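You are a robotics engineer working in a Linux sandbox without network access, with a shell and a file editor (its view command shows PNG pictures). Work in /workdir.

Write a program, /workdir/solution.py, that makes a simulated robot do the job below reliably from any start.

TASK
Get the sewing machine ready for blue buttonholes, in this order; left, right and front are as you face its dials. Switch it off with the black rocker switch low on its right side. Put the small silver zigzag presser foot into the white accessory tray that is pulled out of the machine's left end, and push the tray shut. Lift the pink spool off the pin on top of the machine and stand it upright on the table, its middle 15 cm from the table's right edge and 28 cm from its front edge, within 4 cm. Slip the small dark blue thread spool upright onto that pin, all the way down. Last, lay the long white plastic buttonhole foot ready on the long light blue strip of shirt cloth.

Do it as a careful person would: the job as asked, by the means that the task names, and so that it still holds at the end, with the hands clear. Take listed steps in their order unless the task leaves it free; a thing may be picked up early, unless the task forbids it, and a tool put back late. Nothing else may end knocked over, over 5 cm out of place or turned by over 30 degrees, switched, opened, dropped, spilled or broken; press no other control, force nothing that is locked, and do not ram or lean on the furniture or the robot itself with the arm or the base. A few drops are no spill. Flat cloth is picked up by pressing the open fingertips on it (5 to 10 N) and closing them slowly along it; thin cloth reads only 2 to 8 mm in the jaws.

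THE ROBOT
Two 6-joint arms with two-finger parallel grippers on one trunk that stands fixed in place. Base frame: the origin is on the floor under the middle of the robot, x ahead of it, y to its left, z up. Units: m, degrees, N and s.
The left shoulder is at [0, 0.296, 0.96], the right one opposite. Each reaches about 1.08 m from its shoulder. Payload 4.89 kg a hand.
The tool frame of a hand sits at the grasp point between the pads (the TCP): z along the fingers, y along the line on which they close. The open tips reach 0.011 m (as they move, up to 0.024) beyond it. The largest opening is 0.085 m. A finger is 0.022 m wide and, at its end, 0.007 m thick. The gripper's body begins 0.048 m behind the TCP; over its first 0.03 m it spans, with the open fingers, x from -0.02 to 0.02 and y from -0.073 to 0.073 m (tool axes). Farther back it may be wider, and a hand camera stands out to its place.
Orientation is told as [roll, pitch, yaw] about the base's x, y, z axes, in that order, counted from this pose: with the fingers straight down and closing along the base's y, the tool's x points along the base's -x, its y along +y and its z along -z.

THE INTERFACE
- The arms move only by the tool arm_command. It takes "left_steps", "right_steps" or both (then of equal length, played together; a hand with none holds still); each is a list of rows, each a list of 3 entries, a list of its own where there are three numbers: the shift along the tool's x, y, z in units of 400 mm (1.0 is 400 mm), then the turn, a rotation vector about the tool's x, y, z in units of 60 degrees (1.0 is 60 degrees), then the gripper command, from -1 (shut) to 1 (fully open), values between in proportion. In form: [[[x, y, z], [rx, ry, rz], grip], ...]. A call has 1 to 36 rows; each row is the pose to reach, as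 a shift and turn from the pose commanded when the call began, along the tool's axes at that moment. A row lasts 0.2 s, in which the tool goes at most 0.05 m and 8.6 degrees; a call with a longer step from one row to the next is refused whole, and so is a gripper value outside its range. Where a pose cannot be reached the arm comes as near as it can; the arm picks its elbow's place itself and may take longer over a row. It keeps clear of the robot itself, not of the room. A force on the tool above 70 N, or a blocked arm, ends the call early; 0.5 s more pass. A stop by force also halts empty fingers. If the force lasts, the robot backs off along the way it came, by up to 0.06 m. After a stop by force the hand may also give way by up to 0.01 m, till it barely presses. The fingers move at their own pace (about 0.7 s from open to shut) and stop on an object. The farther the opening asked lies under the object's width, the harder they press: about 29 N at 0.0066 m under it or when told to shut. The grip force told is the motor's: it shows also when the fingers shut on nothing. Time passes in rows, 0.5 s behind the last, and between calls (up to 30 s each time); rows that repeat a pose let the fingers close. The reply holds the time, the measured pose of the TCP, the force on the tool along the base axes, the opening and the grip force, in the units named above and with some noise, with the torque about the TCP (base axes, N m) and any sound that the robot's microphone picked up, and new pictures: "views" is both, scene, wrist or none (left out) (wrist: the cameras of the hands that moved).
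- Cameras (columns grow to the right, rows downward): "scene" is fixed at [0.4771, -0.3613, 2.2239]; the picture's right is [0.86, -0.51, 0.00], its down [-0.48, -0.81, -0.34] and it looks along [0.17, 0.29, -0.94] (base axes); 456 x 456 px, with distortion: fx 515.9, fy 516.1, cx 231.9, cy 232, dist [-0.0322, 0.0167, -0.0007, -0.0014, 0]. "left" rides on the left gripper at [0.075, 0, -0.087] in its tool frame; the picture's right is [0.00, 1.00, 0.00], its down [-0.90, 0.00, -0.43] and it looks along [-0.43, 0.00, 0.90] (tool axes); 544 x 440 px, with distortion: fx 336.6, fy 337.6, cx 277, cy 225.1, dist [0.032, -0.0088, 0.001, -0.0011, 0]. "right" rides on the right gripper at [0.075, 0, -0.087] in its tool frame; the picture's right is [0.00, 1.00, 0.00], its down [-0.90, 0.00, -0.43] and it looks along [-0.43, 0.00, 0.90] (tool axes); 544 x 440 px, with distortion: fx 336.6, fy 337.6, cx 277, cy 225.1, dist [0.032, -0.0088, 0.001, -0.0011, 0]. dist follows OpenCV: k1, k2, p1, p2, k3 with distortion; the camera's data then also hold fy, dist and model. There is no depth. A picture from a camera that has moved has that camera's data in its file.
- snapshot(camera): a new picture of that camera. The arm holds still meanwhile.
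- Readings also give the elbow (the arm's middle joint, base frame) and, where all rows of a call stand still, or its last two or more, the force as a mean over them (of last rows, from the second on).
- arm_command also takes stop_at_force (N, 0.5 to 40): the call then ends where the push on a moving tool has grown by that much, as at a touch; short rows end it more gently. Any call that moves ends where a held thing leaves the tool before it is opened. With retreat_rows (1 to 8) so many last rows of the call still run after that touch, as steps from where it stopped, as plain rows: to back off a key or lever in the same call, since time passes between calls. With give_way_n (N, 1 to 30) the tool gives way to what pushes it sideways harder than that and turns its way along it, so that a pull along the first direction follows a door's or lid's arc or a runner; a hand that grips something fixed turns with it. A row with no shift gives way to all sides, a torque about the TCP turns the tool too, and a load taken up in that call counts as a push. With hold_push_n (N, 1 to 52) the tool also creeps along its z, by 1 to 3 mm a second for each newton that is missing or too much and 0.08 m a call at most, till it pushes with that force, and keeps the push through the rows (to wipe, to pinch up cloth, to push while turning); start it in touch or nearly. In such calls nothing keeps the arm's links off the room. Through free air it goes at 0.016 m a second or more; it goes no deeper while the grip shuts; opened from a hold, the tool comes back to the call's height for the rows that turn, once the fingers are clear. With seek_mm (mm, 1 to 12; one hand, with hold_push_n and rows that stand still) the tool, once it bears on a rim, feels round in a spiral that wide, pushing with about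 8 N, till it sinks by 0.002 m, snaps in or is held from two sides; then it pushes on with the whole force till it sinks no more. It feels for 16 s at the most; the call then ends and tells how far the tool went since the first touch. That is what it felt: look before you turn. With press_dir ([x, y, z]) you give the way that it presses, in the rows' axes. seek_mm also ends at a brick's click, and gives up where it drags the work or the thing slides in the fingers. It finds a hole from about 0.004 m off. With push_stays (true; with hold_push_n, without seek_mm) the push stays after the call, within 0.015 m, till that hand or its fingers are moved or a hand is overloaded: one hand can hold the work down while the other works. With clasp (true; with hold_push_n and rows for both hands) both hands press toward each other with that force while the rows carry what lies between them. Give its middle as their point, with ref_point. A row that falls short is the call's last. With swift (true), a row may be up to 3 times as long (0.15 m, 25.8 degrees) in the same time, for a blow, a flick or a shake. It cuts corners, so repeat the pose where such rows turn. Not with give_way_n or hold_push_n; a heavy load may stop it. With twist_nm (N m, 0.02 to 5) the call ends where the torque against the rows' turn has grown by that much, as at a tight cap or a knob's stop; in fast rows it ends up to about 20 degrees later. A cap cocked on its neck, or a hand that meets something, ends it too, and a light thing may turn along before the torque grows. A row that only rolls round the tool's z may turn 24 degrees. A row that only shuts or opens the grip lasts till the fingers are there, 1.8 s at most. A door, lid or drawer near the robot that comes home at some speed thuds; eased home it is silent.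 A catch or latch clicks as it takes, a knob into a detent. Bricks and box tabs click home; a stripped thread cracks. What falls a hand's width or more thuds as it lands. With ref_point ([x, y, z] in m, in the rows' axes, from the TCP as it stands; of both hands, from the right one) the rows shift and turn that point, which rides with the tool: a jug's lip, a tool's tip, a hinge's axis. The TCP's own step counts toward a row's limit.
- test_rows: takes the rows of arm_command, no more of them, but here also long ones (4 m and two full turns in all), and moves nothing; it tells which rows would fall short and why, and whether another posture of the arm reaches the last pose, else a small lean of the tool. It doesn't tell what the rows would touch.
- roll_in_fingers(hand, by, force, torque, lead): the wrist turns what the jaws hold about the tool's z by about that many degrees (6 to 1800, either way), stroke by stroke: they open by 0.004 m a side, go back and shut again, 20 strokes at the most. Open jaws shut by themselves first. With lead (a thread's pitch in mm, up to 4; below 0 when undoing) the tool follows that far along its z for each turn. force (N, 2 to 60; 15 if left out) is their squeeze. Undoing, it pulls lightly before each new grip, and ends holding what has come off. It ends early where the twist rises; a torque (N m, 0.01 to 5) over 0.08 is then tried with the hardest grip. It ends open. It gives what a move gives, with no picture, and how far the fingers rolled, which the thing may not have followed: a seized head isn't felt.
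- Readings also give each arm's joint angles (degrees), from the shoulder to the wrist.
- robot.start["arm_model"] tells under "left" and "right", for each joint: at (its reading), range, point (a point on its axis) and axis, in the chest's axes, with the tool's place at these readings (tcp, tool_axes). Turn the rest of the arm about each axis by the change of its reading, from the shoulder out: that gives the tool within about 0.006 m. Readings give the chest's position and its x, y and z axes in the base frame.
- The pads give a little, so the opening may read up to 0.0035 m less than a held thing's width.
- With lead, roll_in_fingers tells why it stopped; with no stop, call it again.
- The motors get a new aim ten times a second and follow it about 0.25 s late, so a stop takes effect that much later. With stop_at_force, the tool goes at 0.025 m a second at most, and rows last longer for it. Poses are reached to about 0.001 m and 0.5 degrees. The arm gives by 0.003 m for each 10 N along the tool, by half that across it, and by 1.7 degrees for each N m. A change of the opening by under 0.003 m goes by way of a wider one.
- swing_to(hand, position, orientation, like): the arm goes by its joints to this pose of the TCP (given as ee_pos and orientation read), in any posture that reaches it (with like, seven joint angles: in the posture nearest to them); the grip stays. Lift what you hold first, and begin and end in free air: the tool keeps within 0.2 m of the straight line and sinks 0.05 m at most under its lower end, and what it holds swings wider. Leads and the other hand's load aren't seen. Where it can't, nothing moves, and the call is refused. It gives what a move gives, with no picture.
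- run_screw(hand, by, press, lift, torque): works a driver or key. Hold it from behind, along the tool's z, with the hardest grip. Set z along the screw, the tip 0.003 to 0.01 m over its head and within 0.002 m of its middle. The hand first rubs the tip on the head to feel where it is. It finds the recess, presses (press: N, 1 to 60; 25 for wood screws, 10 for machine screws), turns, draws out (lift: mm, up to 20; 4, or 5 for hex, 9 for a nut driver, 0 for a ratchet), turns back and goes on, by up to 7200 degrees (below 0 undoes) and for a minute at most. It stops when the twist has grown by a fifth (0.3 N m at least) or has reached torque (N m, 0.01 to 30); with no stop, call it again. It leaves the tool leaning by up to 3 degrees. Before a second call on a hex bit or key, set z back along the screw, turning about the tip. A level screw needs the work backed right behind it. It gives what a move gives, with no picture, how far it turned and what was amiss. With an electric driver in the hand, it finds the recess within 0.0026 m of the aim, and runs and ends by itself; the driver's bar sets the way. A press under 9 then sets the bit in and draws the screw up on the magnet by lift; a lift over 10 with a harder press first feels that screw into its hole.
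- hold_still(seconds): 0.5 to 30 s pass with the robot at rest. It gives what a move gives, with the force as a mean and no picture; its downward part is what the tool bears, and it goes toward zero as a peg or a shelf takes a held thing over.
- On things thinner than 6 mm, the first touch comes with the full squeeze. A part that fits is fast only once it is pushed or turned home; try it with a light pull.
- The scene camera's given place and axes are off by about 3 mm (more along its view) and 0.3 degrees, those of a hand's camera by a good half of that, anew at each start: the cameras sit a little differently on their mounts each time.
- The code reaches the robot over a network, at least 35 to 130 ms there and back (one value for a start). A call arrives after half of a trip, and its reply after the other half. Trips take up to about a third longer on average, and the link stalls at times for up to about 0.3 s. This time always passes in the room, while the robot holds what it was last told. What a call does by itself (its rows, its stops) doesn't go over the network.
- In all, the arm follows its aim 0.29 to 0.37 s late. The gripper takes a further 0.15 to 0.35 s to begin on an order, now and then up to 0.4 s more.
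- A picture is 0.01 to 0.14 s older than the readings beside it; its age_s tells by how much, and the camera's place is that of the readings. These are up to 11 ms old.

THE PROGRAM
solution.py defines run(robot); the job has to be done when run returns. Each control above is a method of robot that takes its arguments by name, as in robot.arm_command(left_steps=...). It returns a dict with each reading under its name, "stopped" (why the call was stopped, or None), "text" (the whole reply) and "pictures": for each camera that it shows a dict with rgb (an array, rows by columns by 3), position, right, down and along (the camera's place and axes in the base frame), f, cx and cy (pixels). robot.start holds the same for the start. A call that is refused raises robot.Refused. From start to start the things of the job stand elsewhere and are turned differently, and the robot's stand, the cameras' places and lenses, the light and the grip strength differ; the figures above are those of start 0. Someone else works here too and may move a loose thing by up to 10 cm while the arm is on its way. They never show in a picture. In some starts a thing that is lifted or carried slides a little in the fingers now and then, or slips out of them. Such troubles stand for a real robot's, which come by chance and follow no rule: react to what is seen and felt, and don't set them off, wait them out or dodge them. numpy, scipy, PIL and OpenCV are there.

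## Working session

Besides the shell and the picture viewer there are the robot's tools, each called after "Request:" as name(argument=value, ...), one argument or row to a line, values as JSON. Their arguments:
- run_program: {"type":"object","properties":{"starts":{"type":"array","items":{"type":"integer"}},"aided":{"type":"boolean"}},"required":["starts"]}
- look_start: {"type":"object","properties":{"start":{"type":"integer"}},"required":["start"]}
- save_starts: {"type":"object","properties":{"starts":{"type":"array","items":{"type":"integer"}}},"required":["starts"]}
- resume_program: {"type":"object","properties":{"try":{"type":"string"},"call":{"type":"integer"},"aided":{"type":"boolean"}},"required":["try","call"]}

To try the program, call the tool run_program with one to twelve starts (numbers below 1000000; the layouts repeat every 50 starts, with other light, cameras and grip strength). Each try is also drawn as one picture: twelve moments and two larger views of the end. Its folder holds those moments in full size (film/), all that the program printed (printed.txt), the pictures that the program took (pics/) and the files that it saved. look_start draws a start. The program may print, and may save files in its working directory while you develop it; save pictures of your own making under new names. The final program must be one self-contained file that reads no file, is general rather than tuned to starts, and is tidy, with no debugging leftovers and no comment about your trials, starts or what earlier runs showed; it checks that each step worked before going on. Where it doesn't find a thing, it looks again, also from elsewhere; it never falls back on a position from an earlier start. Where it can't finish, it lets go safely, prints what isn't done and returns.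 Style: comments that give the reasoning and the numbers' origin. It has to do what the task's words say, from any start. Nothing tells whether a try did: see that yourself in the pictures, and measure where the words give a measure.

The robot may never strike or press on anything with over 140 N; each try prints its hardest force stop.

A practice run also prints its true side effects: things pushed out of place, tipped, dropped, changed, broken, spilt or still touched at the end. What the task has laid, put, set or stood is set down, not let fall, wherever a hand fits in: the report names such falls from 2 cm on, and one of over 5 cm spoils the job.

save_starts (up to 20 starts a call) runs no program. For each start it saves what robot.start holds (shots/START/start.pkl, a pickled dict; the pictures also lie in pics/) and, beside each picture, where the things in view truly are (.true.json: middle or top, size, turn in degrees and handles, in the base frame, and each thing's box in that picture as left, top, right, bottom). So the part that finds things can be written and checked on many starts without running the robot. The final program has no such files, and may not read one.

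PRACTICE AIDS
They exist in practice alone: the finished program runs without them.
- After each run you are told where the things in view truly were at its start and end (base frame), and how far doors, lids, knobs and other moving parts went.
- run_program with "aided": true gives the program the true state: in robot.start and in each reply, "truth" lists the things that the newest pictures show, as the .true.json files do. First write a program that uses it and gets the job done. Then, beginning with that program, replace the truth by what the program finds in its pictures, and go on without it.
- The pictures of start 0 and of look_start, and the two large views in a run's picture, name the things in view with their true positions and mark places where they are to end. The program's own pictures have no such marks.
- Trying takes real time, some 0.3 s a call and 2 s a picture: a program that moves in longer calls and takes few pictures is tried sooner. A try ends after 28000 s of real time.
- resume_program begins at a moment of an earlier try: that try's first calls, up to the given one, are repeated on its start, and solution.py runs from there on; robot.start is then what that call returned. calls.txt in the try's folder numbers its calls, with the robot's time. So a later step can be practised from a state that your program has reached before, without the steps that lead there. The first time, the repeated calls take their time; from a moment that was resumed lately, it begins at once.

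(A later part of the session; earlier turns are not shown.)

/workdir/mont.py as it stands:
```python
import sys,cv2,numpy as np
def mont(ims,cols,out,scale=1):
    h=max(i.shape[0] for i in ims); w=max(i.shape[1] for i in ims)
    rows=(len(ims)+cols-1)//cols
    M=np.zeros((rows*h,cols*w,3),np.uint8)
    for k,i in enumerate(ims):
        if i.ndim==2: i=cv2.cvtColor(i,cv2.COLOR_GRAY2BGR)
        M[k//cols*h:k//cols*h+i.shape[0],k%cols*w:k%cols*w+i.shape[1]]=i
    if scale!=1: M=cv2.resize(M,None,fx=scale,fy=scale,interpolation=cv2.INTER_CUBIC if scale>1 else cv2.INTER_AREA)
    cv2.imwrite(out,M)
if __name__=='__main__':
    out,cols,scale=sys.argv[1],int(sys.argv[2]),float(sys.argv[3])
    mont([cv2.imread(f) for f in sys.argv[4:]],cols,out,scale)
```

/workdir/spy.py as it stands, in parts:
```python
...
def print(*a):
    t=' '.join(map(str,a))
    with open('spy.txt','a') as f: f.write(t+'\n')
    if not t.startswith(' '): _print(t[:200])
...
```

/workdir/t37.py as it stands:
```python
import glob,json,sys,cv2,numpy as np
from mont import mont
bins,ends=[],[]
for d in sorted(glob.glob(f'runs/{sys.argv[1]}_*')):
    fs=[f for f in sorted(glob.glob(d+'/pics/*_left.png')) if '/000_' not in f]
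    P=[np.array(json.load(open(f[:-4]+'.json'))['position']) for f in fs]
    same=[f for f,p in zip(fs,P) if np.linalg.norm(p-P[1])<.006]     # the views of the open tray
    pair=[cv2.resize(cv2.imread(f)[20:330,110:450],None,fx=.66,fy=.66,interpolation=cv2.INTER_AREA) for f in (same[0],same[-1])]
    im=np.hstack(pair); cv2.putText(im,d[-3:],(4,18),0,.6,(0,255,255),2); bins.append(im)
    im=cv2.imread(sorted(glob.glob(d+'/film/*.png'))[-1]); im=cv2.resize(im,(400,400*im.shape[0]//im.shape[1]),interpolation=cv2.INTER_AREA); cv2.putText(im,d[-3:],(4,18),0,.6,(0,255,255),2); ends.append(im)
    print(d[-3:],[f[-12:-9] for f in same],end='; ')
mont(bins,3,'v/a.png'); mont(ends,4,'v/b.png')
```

View /workdir/v/a.png

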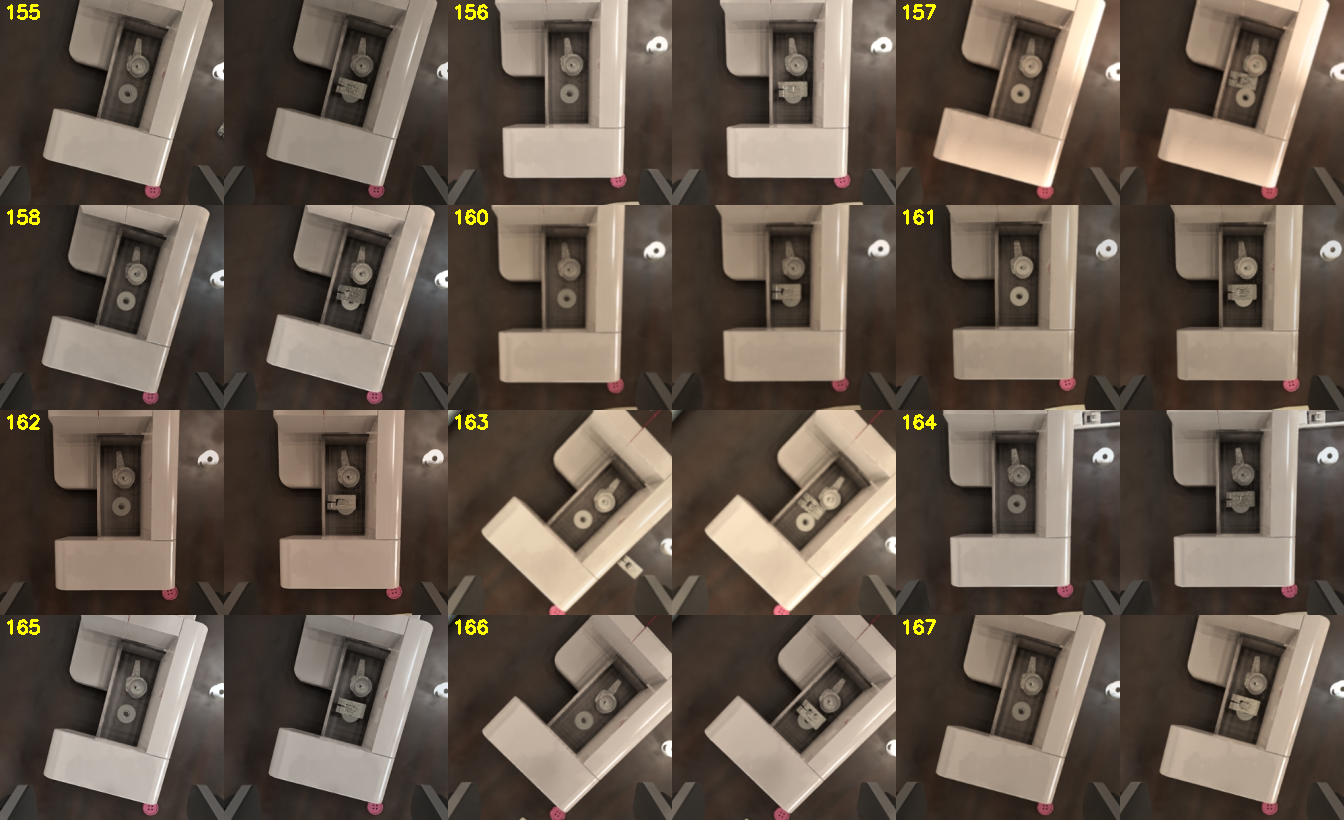

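View /workdir/v/b.png

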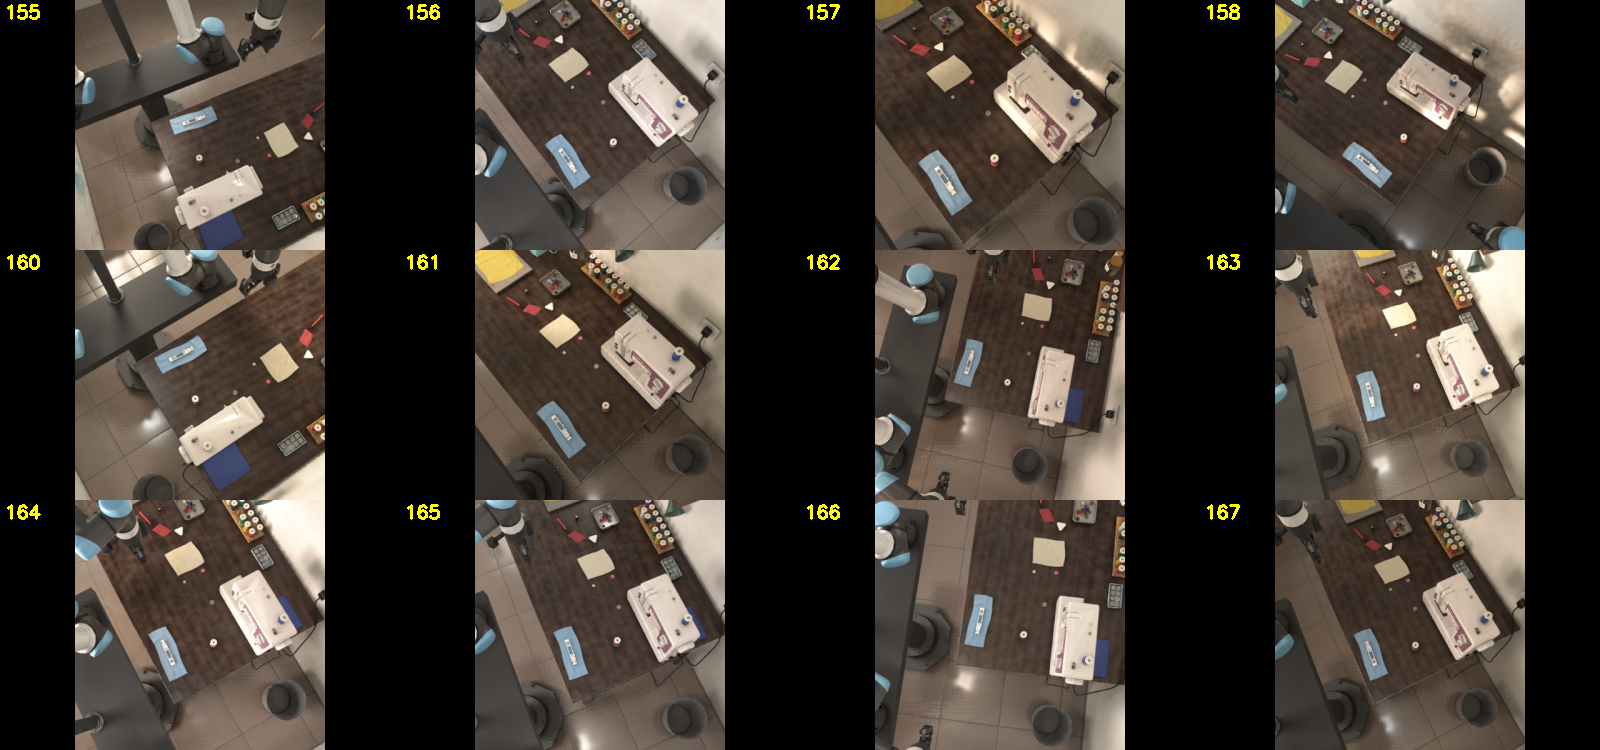

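Request:
run_program(
  starts=[200,209,175,177,171,188,170,174,178,182,168,176],
)

```text
start 200: the program ran to its end; ended at 356 s after 176 calls; force stops 0; side effects: none; picture: runs/037_start200/film.png
truly, at the start (base frame, m): power switch middle [0.974, -0.249, 0.818], turned to 12.0 degrees (shut -12.0, open 12.0); zigzag presser foot middle [0.812, 0.082, 0.763], turned 63.0 degrees; accessory tray top [0.979, 0.112, 0.782], turned -90.0 degrees; accessory tray middle [0.971, 0.153, 0.812], slid to 0.1 (shut 0.0, open 0.1); thread spool middle [1.02, -0.176, 1.081], turned -59.0 degrees; table right end top [0.835, -0.06, 0.76], turned -90.0 degrees; thread spool middle [0.811, -0.159, 0.787], turned 156.0 degrees; spool pin top [1.02, -0.176, 1.054], turned -90.0 degrees; white buttonhole foot middle [0.755, -0.005, 0.764], turned -44.0 degrees; shirt placket strip middle [0.582, -0.035, 0.761]
truly, at the end (base frame, m): power switch middle [0.974, -0.249, 0.818], turned to -12.0 degrees (shut -12.0, open 12.0); accessory tray middle [0.971, 0.053, 0.812], slid to 0.0 (shut 0.0, open 0.1); thread spool middle [0.784, -0.088, 0.787], turned -59.0 degrees; table right end top [0.835, -0.06, 0.76], turned -90.0 degrees; thread spool middle [1.019, -0.175, 1.081], turned 96.0 degrees; spool pin top [1.02, -0.176, 1.054], turned -90.0 degrees; white buttonhole foot middle [0.581, -0.043, 0.765], turned -4.0 degrees; shirt placket strip middle [0.582, -0.036, 0.761]
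truly, parts that move: power switch turns from -12 (shut) to 12 (open) degrees: 12 at the start, -12 to 12 on the way, -12 at the end; accessory tray slides from 0 (shut) to 100 (open) mm: 100 at the start, -0 to 100 on the way, 0 at the end; winder spindle turns from 0 (shut) to 360 (open) degrees: -0 at the start, -0 to -0 on the way, -0 at the end; bobbin winder slides from 0 (shut) to 10 (open) mm: 0 at the start, 0 to 0 on the way, 0 at the end; stitch dial turns from -100 (shut) to 100 (open) degrees: -60 at the start, -60 to -60 on the way, -60 at the end; thread tension dial turns from -50 (shut) to 50 (open) degrees: -0 at the start, -0 to -0 on the way, 0 at the end; hand wheel turns from 0 (shut) to 360 (open) degrees: 0 at the start, 0 to 0 on the way, 0 at the end; stitch length dial turns from -90 (shut) to 90 (open) degrees: 45 at the start, 45 to 45 on the way, 45 at the end
All steps are done.

start 209: the program ran to its end; ended at 628 s after 294 calls; force stops 0; side effects: none; picture: runs/037_start209/film.png
truly, at the start (base frame, m): power switch middle [0.974, -0.249, 0.818], turned to 12.0 degrees (shut -12.0, open 12.0); zigzag presser foot middle [0.772, 0.036, 0.763], turned 87.0 degrees; accessory tray middle [0.971, 0.153, 0.812], slid to 0.1 (shut 0.0, open 0.1); thread spool middle [1.02, -0.176, 1.081], turned -59.0 degrees; table right end top [0.835, -0.06, 0.76], turned -90.0 degrees; thread spool middle [0.799, -0.159, 0.787], turned -40.0 degrees; spool pin top [1.02, -0.176, 1.054], turned -90.0 degrees; white buttonhole foot middle [0.772, 0.001, 0.764], turned 90.0 degrees; shirt placket strip middle [0.582, -0.035, 0.761]
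truly, at the end (base frame, m): power switch middle [0.974, -0.249, 0.818], turned to -12.0 degrees (shut -12.0, open 12.0); accessory tray middle [0.971, 0.053, 0.812], slid to 0.0 (shut 0.0, open 0.1); thread spool middle [0.772, -0.086, 0.787], turned -60.0 degrees; table right end top [0.835, -0.06, 0.76], turned -90.0 degrees; thread spool middle [1.019, -0.176, 1.081], turned -100.0 degrees; spool pin top [1.02, -0.176, 1.054], turned -90.0 degrees; white buttonhole foot middle [0.58, -0.045, 0.765], turned -4.0 degrees; shirt placket strip middle [0.582, -0.035, 0.761]
truly, parts that move: power switch turns from -12 (shut) to 12 (open) degrees: 12 at the start, -12 to 12 on the way, -12 at the end; accessory tray slides from 0 (shut) to 100 (open) mm: 100 at the start, -0 to 100 on the way, 0 at the end; winder spindle turns from 0 (shut) to 360 (open) degrees: -0 at the start, -0 to -0 on the way, -0 at the end; bobbin winder slides from 0 (shut) to 10 (open) mm: 0 at the start, 0 to 0 on the way, 0 at the end; stitch dial turns from -100 (shut) to 100 (open) degrees: -60 at the start, -60 to -60 on the way, -60 at the end; thread tension dial turns from -50 (shut) to 50 (open) degrees: -0 at the start, -0 to -0 on the way, -0 at the end; hand wheel turns from 0 (shut) to 360 (open) degrees: 0 at the start, 0 to 0 on the way, 0 at the end; stitch length dial turns from -90 (shut) to 90 (open) degrees: 45 at the start, 45 to 45 on the way, 45 at the end
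Trouble: the zigzag foot slipped out of the fingers.
All steps are done.

start 175: the program ran to its end; ended at 352 s after 179 calls; force stops 0; side effects: none; picture: runs/037_start175/film.png
truly, at the start (base frame, m): power switch middle [0.974, -0.249, 0.818], turned to 12.0 degrees (shut -12.0, open 12.0); zigzag presser foot middle [0.778, 0.033, 0.763], turned 6.0 degrees; accessory tray middle [0.971, 0.153, 0.812], slid to 0.1 (shut 0.0, open 0.1); thread spool middle [1.02, -0.176, 1.081], turned -59.0 degrees; table right end top [0.835, -0.06, 0.76], turned -90.0 degrees; thread spool middle [0.776, -0.161, 0.787], turned -35.0 degrees; spool pin top [1.02, -0.176, 1.054], turned -90.0 degrees; white buttonhole foot middle [0.756, -0.02, 0.764], turned 82.0 degrees; shirt placket strip middle [0.582, -0.035, 0.761]
truly, at the end (base frame, m): power switch middle [0.974, -0.249, 0.818], turned to -12.0 degrees (shut -12.0, open 12.0); accessory tray middle [0.971, 0.053, 0.812], slid to 0.0 (shut 0.0, open 0.1); thread spool middle [0.798, -0.093, 0.787], turned -19.0 degrees; table right end top [0.835, -0.06, 0.76], turned -90.0 degrees; thread spool middle [1.018, -0.177, 1.081], turned -94.0 degrees; spool pin top [1.02, -0.176, 1.054], turned -90.0 degrees; white buttonhole foot middle [0.584, -0.028, 0.765], turned 176.0 degrees; shirt placket strip middle [0.582, -0.035, 0.761]
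truly, parts that move: power switch turns from -12 (shut) to 12 (open) degrees: 12 at the start, -12 to 12 on the way, -12 at the end; accessory tray slides from 0 (shut) to 100 (open) mm: 100 at the start, -0 to 100 on the way, 0 at the end; winder spindle turns from 0 (shut) to 360 (open) degrees: -0 at the start, -0 to -0 on the way, -0 at the end; bobbin winder slides from 0 (shut) to 10 (open) mm: 0 at the start, 0 to 0 on the way, 0 at the end; stitch dial turns from -100 (shut) to 100 (open) degrees: -60 at the start, -60 to -60 on the way, -60 at the end; thread tension dial turns from -50 (shut) to 50 (open) degrees: -0 at the start, -0 to -0 on the way, -0 at the end; hand wheel turns from 0 (shut) to 360 (open) degrees: 0 at the start, 0 to 0 on the way, 0 at the end; stitch length dial turns from -90 (shut) to 90 (open) degrees: 45 at the start, 45 to 45 on the way, 45 at the end
All steps are done.

start 177: the program ran to its end; ended at 400 s after 197 calls; force stops 0; side effects: none; picture: runs/037_start177/film.png
truly, at the start (base frame, m): zigzag presser foot middle [0.859, 0.122, 0.763], turned 150.0 degrees; accessory tray top [0.979, 0.112, 0.782], turned -90.0 degrees; accessory tray middle [0.971, 0.153, 0.812], slid to 0.1 (shut 0.0, open 0.1); thread spool middle [1.02, -0.176, 1.081], turned -59.0 degrees; table right end top [0.835, -0.06, 0.76], turned -90.0 degrees; thread spool middle [0.706, -0.148, 0.787], turned 62.0 degrees; spool pin top [1.02, -0.176, 1.054], turned -90.0 degrees; white buttonhole foot middle [0.814, 0.018, 0.764], turned 15.0 degrees; shirt placket strip middle [0.582, -0.035, 0.761]
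truly, at the end (base frame, m): power switch middle [0.974, -0.249, 0.818], turned to -12.0 degrees (shut -12.0, open 12.0); accessory tray middle [0.971, 0.053, 0.812], slid to 0.0 (shut 0.0, open 0.1); thread spool middle [0.784, -0.102, 0.787], turned -59.0 degrees; table right end top [0.835, -0.06, 0.76], turned -90.0 degrees; thread spool middle [1.02, -0.176, 1.081], turned 2.0 degrees; spool pin top [1.02, -0.176, 1.054], turned -90.0 degrees; white buttonhole foot middle [0.582, -0.045, 0.765], turned -3.0 degrees; shirt placket strip middle [0.583, -0.037, 0.761]
truly, parts that move: accessory tray slides from 0 (shut) to 100 (open) mm: 100 at the start, -0 to 100 on the way, 0 at the end; power switch turns from -12 (shut) to 12 (open) degrees: 12 at the start, -12 to 12 on the way, -12 at the end; winder spindle turns from 0 (shut) to 360 (open) degrees: -0 at the start, -0 to -0 on the way, -0 at the end; bobbin winder slides from 0 (shut) to 10 (open) mm: 0 at the start, 0 to 0 on the way, 0 at the end; stitch dial turns from -100 (shut) to 100 (open) degrees: -60 at the start, -60 to -60 on the way, -60 at the end; thread tension dial turns from -50 (shut) to 50 (open) degrees: -0 at the start, -0 to -0 on the way, -0 at the end; hand wheel turns from 0 (shut) to 360 (open) degrees: 0 at the start, 0 to 0 on the way, 0 at the end; stitch length dial turns from -90 (shut) to 90 (open) degrees: 45 at the start, 45 to 45 on the way, 45 at the end
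All steps are done.

start 171: the program ran to its end; ended at 466 s after 232 calls; force stops 0; side effects: none; picture: runs/037_start171/film.png
truly, at the start (base frame, m): power switch middle [0.974, -0.049, 0.818], turned to 12.0 degrees (shut -12.0, open 12.0); zigzag presser foot middle [0.687, 0.298, 0.763], turned -144.0 degrees; accessory tray middle [0.971, 0.353, 0.812], slid to 0.1 (shut 0.0, open 0.1); thread spool middle [1.02, 0.024, 1.081], turned -59.0 degrees; table right end top [0.835, 0.14, 0.76], turned -90.0 degrees; thread spool middle [0.678, 0.04, 0.787], turned 4.0 degrees; spool pin top [1.02, 0.024, 1.054], turned -90.0 degrees; white buttonhole foot middle [0.793, 0.204, 0.764], turned 118.0 degrees; shirt placket strip middle [0.582, 0.165, 0.761]
truly, at the end (base frame, m): power switch middle [0.974, -0.049, 0.818], turned to -12.0 degrees (shut -12.0, open 12.0); accessory tray top [0.979, 0.212, 0.782], turned -90.0 degrees; accessory tray middle [0.971, 0.253, 0.812], slid to 0.0 (shut 0.0, open 0.1); thread spool middle [0.782, 0.1, 0.787], turned -65.0 degrees; table right end top [0.835, 0.14, 0.76], turned -90.0 degrees; thread spool middle [1.019, 0.024, 1.081], turned 161.0 degrees; spool pin top [1.02, 0.024, 1.054], turned -90.0 degrees; white buttonhole foot middle [0.587, 0.173, 0.765], turned 176.0 degrees; shirt placket strip middle [0.582, 0.164, 0.761]
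truly, parts that move: power switch turns from -12 (shut) to 12 (open) degrees: 12 at the start, -12 to 12 on the way, -12 at the end; accessory tray slides from 0 (shut) to 100 (open) mm: 100 at the start, -0 to 100 on the way, 0 at the end; winder spindle turns from 0 (shut) to 360 (open) degrees: -0 at the start, -0 to -0 on the way, 0 at the end; bobbin winder slides from 0 (shut) to 10 (open) mm: 0 at the start, 0 to 0 on the way, 0 at the end; stitch dial turns from -100 (shut) to 100 (open) degrees: -60 at the start, -60 to -60 on the way, -60 at the end; thread tension dial turns from -50 (shut) to 50 (open) degrees: -0 at the start, -0 to -0 on the way, -0 at the end; hand wheel turns from 0 (shut) to 360 (open) degrees: 0 at the start, 0 to 0 on the way, 0 at the end; stitch length dial turns from -90 (shut) to 90 (open) degrees: 45 at the start, 45 to 45 on the way, 45 at the end
Trouble: the zigzag foot slipped out of the fingers.
Trouble: the blue spool has turned too far in the fingers.
All steps are done.

start 188: the program ran to its end; ended at 369 s after 191 calls; force stops 0; side effects: none; picture: runs/037_start188/film.png
truly, at the start (base frame, m): power switch middle [0.724, 0.101, 0.818], turned to 12.0 degrees (shut -12.0, open 12.0); zigzag presser foot middle [0.521, 0.4, 0.763], turned 67.0 degrees; accessory tray top [0.729, 0.462, 0.782], turned -90.0 degrees; accessory tray middle [0.721, 0.504, 0.812], slid to 0.1 (shut 0.0, open 0.1); thread spool middle [0.77, 0.174, 1.081], turned -59.0 degrees; table right end top [0.585, 0.29, 0.76], turned -90.0 degrees; thread spool middle [0.553, 0.197, 0.787], turned 178.0 degrees; spool pin top [0.77, 0.174, 1.054], turned -90.0 degrees; white buttonhole foot middle [0.543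, 0.332, 0.764], turned -59.0 degrees; shirt placket strip middle [0.332, 0.315, 0.761]; winder spindle middle [0.726, 0.144, 1.06], turned to -0.0 degrees (shut 0.0, open 360.0); bobbin winder middle [0.726, 0.151, 1.056], slid to 0.0 (shut 0.0, open 0.01); thread tension dial middle [0.684, 0.313, 1.008], turned to -0.0 degrees (shut -50.0, open 50.0); stitch dial middle [0.681, 0.154, 1.0], turned to -60.0 degrees (shut -100.0, open 100.0)
truly, at the end (base frame, m): power switch middle [0.724, 0.101, 0.818], turned to -12.0 degrees (shut -12.0, open 12.0); accessory tray middle [0.721, 0.404, 0.812], slid to 0.0 (shut 0.0, open 0.1); thread spool middle [0.527, 0.252, 0.787], turned -92.0 degrees; table right end top [0.585, 0.29, 0.76], turned -90.0 degrees; thread spool middle [0.77, 0.174, 1.081], turned 129.0 degrees; white buttonhole foot middle [0.332, 0.307, 0.765], turned -4.0 degrees; shirt placket strip middle [0.332, 0.315, 0.761]; thread tension dial middle [0.684, 0.313, 1.008], turned to -0.0 degrees (shut -50.0, open 50.0); stitch dial middle [0.681, 0.154, 1.0], turned to -60.0 degrees (shut -100.0, open 100.0); bobbin winder middle [0.726, 0.151, 1.056], slid to 0.0 (shut 0.0, open 0.01); winder spindle middle [0.726, 0.144, 1.06], turned to 0.0 degrees (shut 0.0, open 360.0)
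truly, parts that move: power switch turns from -12 (shut) to 12 (open) degrees: 12 at the start, -12 to 12 on the way, -12 at the end; accessory tray slides from 0 (shut) to 100 (open) mm: 100 at the start, -0 to 100 on the way, 0 at the end; winder spindle turns from 0 (shut) to 360 (open) degrees: -0 at the start, -0 to -0 on the way, 0 at the end; bobbin winder slides from 0 (shut) to 10 (open) mm: 0 at the start, 0 to 0 on the way, 0 at the end; thread tension dial turns from -50 (shut) to 50 (open) degrees: -0 at the start, -0 to -0 on the way, -0 at the end; stitch dial turns from -100 (shut) to 100 (open) degrees: -60 at the start, -60 to -60 on the way, -60 at the end; reverse key slides from 0 (shut) to 3 (open) mm: -0 at the start, -0 to -0 on the way, -0 at the end; start and stop key slides from 0 (shut) to 3 (open) mm: -0 at the start, -0 to -0 on the way, -0 at the end
Trouble: the zigzag foot slipped out of the fingers.
All steps are done.

start 170: the program ran to its end; ended at 387 s after 204 calls; force stops 0; side effects: none; picture: runs/037_start170/film.png
truly, at the start (base frame, m): zigzag presser foot middle [0.447, 0.061, 0.763], turned -154.0 degrees; accessory tray top [0.729, 0.062, 0.782], turned -90.0 degrees; accessory tray middle [0.721, 0.104, 0.812], slid to 0.1 (shut 0.0, open 0.1); thread spool middle [0.77, -0.226, 1.081], turned -59.0 degrees; table right end top [0.585, -0.11, 0.76], turned -90.0 degrees; thread spool middle [0.471, -0.209, 0.787], turned 111.0 degrees; spool pin top [0.77, -0.226, 1.054], turned -90.0 degrees; white buttonhole foot middle [0.552, -0.028, 0.764], turned -18.0 degrees; shirt placket strip middle [0.332, -0.085, 0.761]; winder spindle middle [0.726, -0.256, 1.06], turned to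 -0.0 degrees (shut 0.0, open 360.0); bobbin winder middle [0.726, -0.249, 1.056], slid to 0.0 (shut 0.0, open 0.01); stitch dial middle [0.681, -0.246, 1.0], turned to -60.0 degrees (shut -100.0, open 100.0); thread tension dial middle [0.684, -0.087, 1.008], turned to -0.0 degrees (shut -50.0, open 50.0); reverse key middle [0.687, -0.025, 0.972], slid to -0.0 (shut 0.0, open 0.003)
truly, at the end (base frame, m): power switch middle [0.724, -0.299, 0.818], turned to -12.0 degrees (shut -12.0, open 12.0); accessory tray middle [0.721, 0.004, 0.812], slid to 0.0 (shut 0.0, open 0.1); thread spool middle [0.532, -0.154, 0.787], turned -49.0 degrees; table right end top [0.585, -0.11, 0.76], turned -90.0 degrees; thread spool middle [0.769, -0.225, 1.081], turned 44.0 degrees; spool pin top [0.77, -0.226, 1.054], turned -90.0 degrees; white buttonhole foot middle [0.331, -0.094, 0.765], turned -4.0 degrees; shirt placket strip middle [0.333, -0.086, 0.761]; winder spindle middle [0.726, -0.256, 1.06], turned to -0.0 degrees (shut 0.0, open 360.0); stitch dial middle [0.681, -0.246, 1.0], turned to -60.0 degrees (shut -100.0, open 100.0); bobbin winder middle [0.726, -0.249, 1.056], slid to 0.0 (shut 0.0, open 0.01); hand wheel middle [0.747, -0.309, 0.998], turned to 0.0 degrees (shut 0.0, open 360.0); stitch length dial middle [0.681, -0.246, 0.928], turned to 45.0 degrees (shut -90.0, open 90.0)
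truly, parts that move: accessory tray slides from 0 (shut) to 100 (open) mm: 100 at the start, -0 to 100 on the way, 0 at the end; winder spindle turns from 0 (shut) to 360 (open) degrees: -0 at the start, -0 to -0 on the way, -0 at the end; bobbin winder slides from 0 (shut) to 10 (open) mm: 0 at the start, 0 to 0 on the way, 0 at the end; stitch dial turns from -100 (shut) to 100 (open) degrees: -60 at the start, -60 to -60 on the way, -60 at the end; thread tension dial turns from -50 (shut) to 50 (open) degrees: -0 at the start, -0 to -0 on the way, -0 at the end; reverse key slides from 0 (shut) to 3 (open) mm: -0 at the start, -0 to -0 on the way, -0 at the end; thread take-up lever turns from 0 (shut) to 48 (open) degrees: 0 at the start, 0 to 0 on the way, 0 at the end; hand wheel turns from 0 (shut) to 360 (open) degrees: 0 at the start, 0 to 0 on the way, 0 at the end
Trouble: the zigzag foot slipped out of the fingers.
Trouble: the fingers missed the buttonhole foot.
All steps are done.

start 174: the program ran to its end; ended at 347 s after 172 calls; force stops 0; side effects: none; picture: runs/037_start174/film.png
truly, at the start (base frame, m): power switch middle [0.724, 0.001, 0.818], turned to 12.0 degrees (shut -12.0, open 12.0); zigzag presser foot middle [0.416, 0.279, 0.763], turned -157.0 degrees; accessory tray top [0.729, 0.362, 0.782], turned -90.0 degrees; accessory tray middle [0.721, 0.404, 0.812], slid to 0.1 (shut 0.0, open 0.1); thread spool middle [0.77, 0.074, 1.081], turned -59.0 degrees; table right end top [0.585, 0.19, 0.76], turned -90.0 degrees; thread spool middle [0.563, 0.089, 0.787], turned -7.0 degrees; spool pin top [0.77, 0.074, 1.054], turned -90.0 degrees; white buttonhole foot middle [0.499, 0.231, 0.764],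 turned -95.0 degrees; shirt placket strip middle [0.332, 0.215, 0.761]; thread tension dial middle [0.684, 0.213, 1.008], turned to -0.0 degrees (shut -50.0, open 50.0); reverse key middle [0.687, 0.275, 0.972], slid to -0.0 (shut 0.0, open 0.003); start and stop key middle [0.687, 0.275, 0.946], slid to -0.0 (shut 0.0, open 0.003); winder spindle middle [0.726, 0.044, 1.06], turned to -0.0 degrees (shut 0.0, open 360.0); bobbin winder middle [0.726, 0.051, 1.056], slid to 0.0 (shut 0.0, open 0.01); stitch dial middle [0.681, 0.054, 1.0], turned to -60.0 degrees (shut -100.0, open 100.0)
truly, at the end (base frame, m): power switch middle [0.724, 0.001, 0.818], turned to -12.0 degrees (shut -12.0, open 12.0); accessory tray middle [0.721, 0.304, 0.812], slid to 0.0 (shut 0.0, open 0.1); thread spool middle [0.51, 0.15, 0.787], turned -58.0 degrees; table right end top [0.585, 0.19, 0.76], turned -90.0 degrees; thread spool middle [0.769, 0.075, 1.081], turned -57.0 degrees; spool pin top [0.77, 0.074, 1.054], turned -90.0 degrees; white buttonhole foot middle [0.334, 0.222, 0.765], turned 176.0 degrees; shirt placket strip middle [0.332, 0.214, 0.761]; thread tension dial middle [0.684, 0.213, 1.008], turned to 0.0 degrees (shut -50.0, open 50.0); start and stop key middle [0.687, 0.275, 0.946], slid to -0.0 (shut 0.0, open 0.003)
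truly, parts that move: power switch turns from -12 (shut) to 12 (open) degrees: 12 at the start, -12 to 12 on the way, -12 at the end; accessory tray slides from 0 (shut) to 100 (open) mm: 100 at the start, -0 to 100 on the way, 0 at the end; thread tension dial turns from -50 (shut) to 50 (open) degrees: -0 at the start, -0 to -0 on the way, 0 at the end; reverse key slides from 0 (shut) to 3 (open) mm: -0 at the start, -0 to -0 on the way, -0 at the end; start and stop key slides from 0 (shut) to 3 (open) mm: -0 at the start, -0 to -0 on the way, -0 at the end; winder spindle turns from 0 (shut) to 360 (open) degrees: -0 at the start, -0 to -0 on the way, -0 at the end; bobbin winder slides from 0 (shut) to 10 (open) mm: 0 at the start, 0 to 0 on the way, 0 at the end; stitch dial turns from -100 (shut) to 100 (open) degrees: -60 at the start, -60 to -60 on the way, -60 at the end
All steps are done.

start 178: the program ran to its end; ended at 357 s after 176 calls; force stops 0; side effects: none; picture: runs/037_start178/film.png
truly, at the start (base frame, m): power switch middle [0.874, 0.051, 0.818], turned to 12.0 degrees (shut -12.0, open 12.0); zigzag presser foot middle [0.606, 0.412, 0.763], turned 135.0 degrees; accessory tray top [0.879, 0.412, 0.782], turned -90.0 degrees; accessory tray middle [0.871, 0.454, 0.812], slid to 0.1 (shut 0.0, open 0.1); thread spool middle [0.92, 0.124, 1.081], turned -59.0 degrees; table right end top [0.735, 0.24, 0.76], turned -90.0 degrees; thread spool middle [0.591, 0.151, 0.787], turned -175.0 degrees; white buttonhole foot middle [0.717, 0.333, 0.764], turned 162.0 degrees; shirt placket strip middle [0.482, 0.265, 0.761]
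truly, at the end (base frame, m): power switch middle [0.874, 0.051, 0.818], turned to -12.0 degrees (shut -12.0, open 12.0); accessory tray middle [0.871, 0.354, 0.812], slid to 0.0 (shut 0.0, open 0.1); thread spool middle [0.683, 0.2, 0.787], turned -58.0 degrees; table right end top [0.735, 0.24, 0.76], turned -90.0 degrees; thread spool middle [0.919, 0.124, 1.081], turned 115.0 degrees; white buttonhole foot middle [0.485, 0.275, 0.765], turned 176.0 degrees; shirt placket strip middle [0.482, 0.265, 0.761]
truly, parts that move: power switch turns from -12 (shut) to 12 (open) degrees: 12 at the start, -12 to 12 on the way, -12 at the end; accessory tray slides from 0 (shut) to 100 (open) mm: 100 at the start, -0 to 100 on the way, 0 at the end; winder spindle turns from 0 (shut) to 360 (open) degrees: -0 at the start, -0 to -0 on the way, -0 at the end; bobbin winder slides from 0 (shut) to 10 (open) mm: 0 at the start, 0 to 0 on the way, 0 at the end; stitch dial turns from -100 (shut) to 100 (open) degrees: -60 at the start, -60 to -60 on the way, -60 at the end; thread tension dial turns from -50 (shut) to 50 (open) degrees: -0 at the start, -0 to -0 on the way, -0 at the end; hand wheel turns from 0 (shut) to 360 (open) degrees: 0 at the start, 0 to 0 on the way, 0 at the end; stitch length dial turns from -90 (shut) to 90 (open) degrees: 45 at the start, 45 to 45 on the way, 45 at the end
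All steps are done.

start 182: the program ran to its end; ended at 386 s after 190 calls; force stops 0; side effects: none; picture: runs/037_start182/film.png
truly, at the start (base frame, m): power switch middle [0.874, 0.051, 0.818], turned to 12.0 degrees (shut -12.0, open 12.0); zigzag presser foot middle [0.656, 0.418, 0.763], turned -48.0 degrees; accessory tray middle [0.871, 0.454, 0.812], slid to 0.1 (shut 0.0, open 0.1); thread spool middle [0.92, 0.124, 1.081], turned -59.0 degrees; table right end top [0.735, 0.24, 0.76], turned -90.0 degrees; thread spool middle [0.589, 0.148, 0.787], turned 96.0 degrees; spool pin top [0.92, 0.124, 1.054], turned -90.0 degrees; white buttonhole foot middle [0.683, 0.331, 0.764], turned 57.0 degrees; shirt placket strip middle [0.482, 0.265, 0.761]
truly, at the end (base frame, m): power switch middle [0.874, 0.051, 0.818], turned to -12.0 degrees (shut -12.0, open 12.0); accessory tray middle [0.871, 0.354, 0.812], slid to 0.0 (shut 0.0, open 0.1); thread spool middle [0.685, 0.201, 0.787], turned -58.0 degrees; table right end top [0.735, 0.24, 0.76], turned -90.0 degrees; thread spool middle [0.919, 0.124, 1.081], turned 26.0 degrees; spool pin top [0.92, 0.124, 1.054], turned -90.0 degrees; white buttonhole foot middle [0.481, 0.254, 0.765], turned -4.0 degrees; shirt placket strip middle [0.482, 0.265, 0.761]
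truly, parts that move: power switch turns from -12 (shut) to 12 (open) degrees: 12 at the start, -12 to 12 on the way, -12 at the end; accessory tray slides from 0 (shut) to 100 (open) mm: 100 at the start, -0 to 100 on the way, 0 at the end; winder spindle turns from 0 (shut) to 360 (open) degrees: -0 at the start, -0 to -0 on the way, 0 at the end; bobbin winder slides from 0 (shut) to 10 (open) mm: 0 at the start, 0 to 0 on the way, 0 at the end; stitch dial turns from -100 (shut) to 100 (open) degrees: -60 at the start, -60 to -60 on the way, -60 at the end; thread tension dial turns from -50 (shut) to 50 (open) degrees: -0 at the start, -0 to -0 on the way, 0 at the end; hand wheel turns from 0 (shut) to 360 (open) degrees: 0 at the start, 0 to 0 on the way, 0 at the end; stitch length dial turns from -90 (shut) to 90 (open) degrees: 45 at the start, 45 to 45 on the way, 45 at the end
All steps are done.

start 168: the program ran to its end; ended at 360 s after 175 calls; force stops 0; side effects: none; picture: runs/037_start168/film.png
truly, at the start (base frame, m): power switch middle [0.924, -0.099, 0.818], turned to 12.0 degrees (shut -12.0, open 12.0); zigzag presser foot middle [0.71, 0.235, 0.763], turned 42.0 degrees; accessory tray top [0.929, 0.262, 0.782], turned -90.0 degrees; accessory tray middle [0.921, 0.303, 0.812], slid to 0.1 (shut 0.0, open 0.1); thread spool middle [0.97, -0.026, 1.081], turned -59.0 degrees; table right end top [0.785, 0.09, 0.76], turned -90.0 degrees; thread spool middle [0.67, 0.003, 0.787], turned 154.0 degrees; spool pin top [0.97, -0.026, 1.054], turned -90.0 degrees; white buttonhole foot middle [0.752, 0.156, 0.764], turned 94.0 degrees; shirt placket strip middle [0.532, 0.115, 0.761]
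truly, at the end (base frame, m): power switch middle [0.924, -0.099, 0.818], turned to -12.0 degrees (shut -12.0, open 12.0); accessory tray middle [0.921, 0.204, 0.812], slid to 0.0 (shut 0.0, open 0.1); thread spool middle [0.733, 0.05, 0.787], turned -60.0 degrees; table right end top [0.785, 0.09, 0.76], turned -90.0 degrees; thread spool middle [0.97, -0.025, 1.081], turned 86.0 degrees; spool pin top [0.97, -0.026, 1.054], turned -90.0 degrees; white buttonhole foot middle [0.531, 0.105, 0.765], turned -4.0 degrees; shirt placket strip middle [0.532, 0.115, 0.761]
truly, parts that move: power switch turns from -12 (shut) to 12 (open) degrees: 12 at the start, -12 to 12 on the way, -12 at the end; accessory tray slides from 0 (shut) to 100 (open) mm: 100 at the start, -0 to 100 on the way, 0 at the end; winder spindle turns from 0 (shut) to 360 (open) degrees: -0 at the start, -0 to -0 on the way, 0 at the end; bobbin winder slides from 0 (shut) to 10 (open) mm: 0 at the start, 0 to 0 on the way, 0 at the end; stitch dial turns from -100 (shut) to 100 (open) degrees: -60 at the start, -60 to -60 on the way, -60 at the end; thread tension dial turns from -50 (shut) to 50 (open) degrees: -0 at the start, -0 to -0 on the way, 0 at the end; hand wheel turns from 0 (shut) to 360 (open) degrees: 0 at the start, 0 to 0 on the way, -0 at the end; stitch length dial turns from -90 (shut) to 90 (open) degrees: 45 at the start, 45 to 45 on the way, 45 at the end
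All steps are done.

start 176: the program ran to its end; ended at 389 s after 187 calls; force stops 0; side effects: none; picture: runs/037_start176/film.png
truly, at the start (base frame, m): power switch middle [0.924, -0.199, 0.818], turned to 12.0 degrees (shut -12.0, open 12.0); zigzag presser foot middle [0.66, 0.179, 0.763], turned -93.0 degrees; accessory tray middle [0.921, 0.203, 0.812], slid to 0.1 (shut 0.0, open 0.1); thread spool middle [0.97, -0.126, 1.081], turned -59.0 degrees; table right end top [0.785, -0.01, 0.76], turned -90.0 degrees; thread spool middle [0.609, -0.063, 0.787], turned -58.0 degrees; spool pin top [0.97, -0.126, 1.054], turned -90.0 degrees; white buttonhole foot middle [0.738, 0.113, 0.764], turned 0.0 degrees; shirt placket strip middle [0.532, 0.015, 0.761]
truly, at the end (base frame, m): power switch middle [0.924, -0.199, 0.818], turned to -12.0 degrees (shut -12.0, open 12.0); accessory tray middle [0.921, 0.104, 0.812], slid to 0.0 (shut 0.0, open 0.1); thread spool middle [0.73, -0.048, 0.787], turned -64.0 degrees; table right end top [0.785, -0.01, 0.76], turned -90.0 degrees; thread spool middle [0.969, -0.125, 1.081], turned -123.0 degrees; spool pin top [0.97, -0.126, 1.054], turned -90.0 degrees; white buttonhole foot middle [0.53, 0.004, 0.765], turned -3.0 degrees; shirt placket strip middle [0.532, 0.014, 0.761]
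truly, parts that move: power switch turns from -12 (shut) to 12 (open) degrees: 12 at the start, -12 to 12 on the way, -12 at the end; accessory tray slides from 0 (shut) to 100 (open) mm: 100 at the start, -0 to 100 on the way, 0 at the end; winder spindle turns from 0 (shut) to 360 (open) degrees: -0 at the start, -0 to -0 on the way, -0 at the end; bobbin winder slides from 0 (shut) to 10 (open) mm: 0 at the start, 0 to 0 on the way, 0 at the end; stitch dial turns from -100 (shut) to 100 (open) degrees: -60 at the start, -60 to -60 on the way, -60 at the end; thread tension dial turns from -50 (shut) to 50 (open) degrees: -0 at the start, -0 to -0 on the way, -0 at the end; hand wheel turns from 0 (shut) to 360 (open) degrees: 0 at the start, 0 to 0 on the way, 0 at the end; stitch length dial turns from -90 (shut) to 90 (open) degrees: 45 at the start, 45 to 45 on the way, 45 at the end
All steps are done.
```

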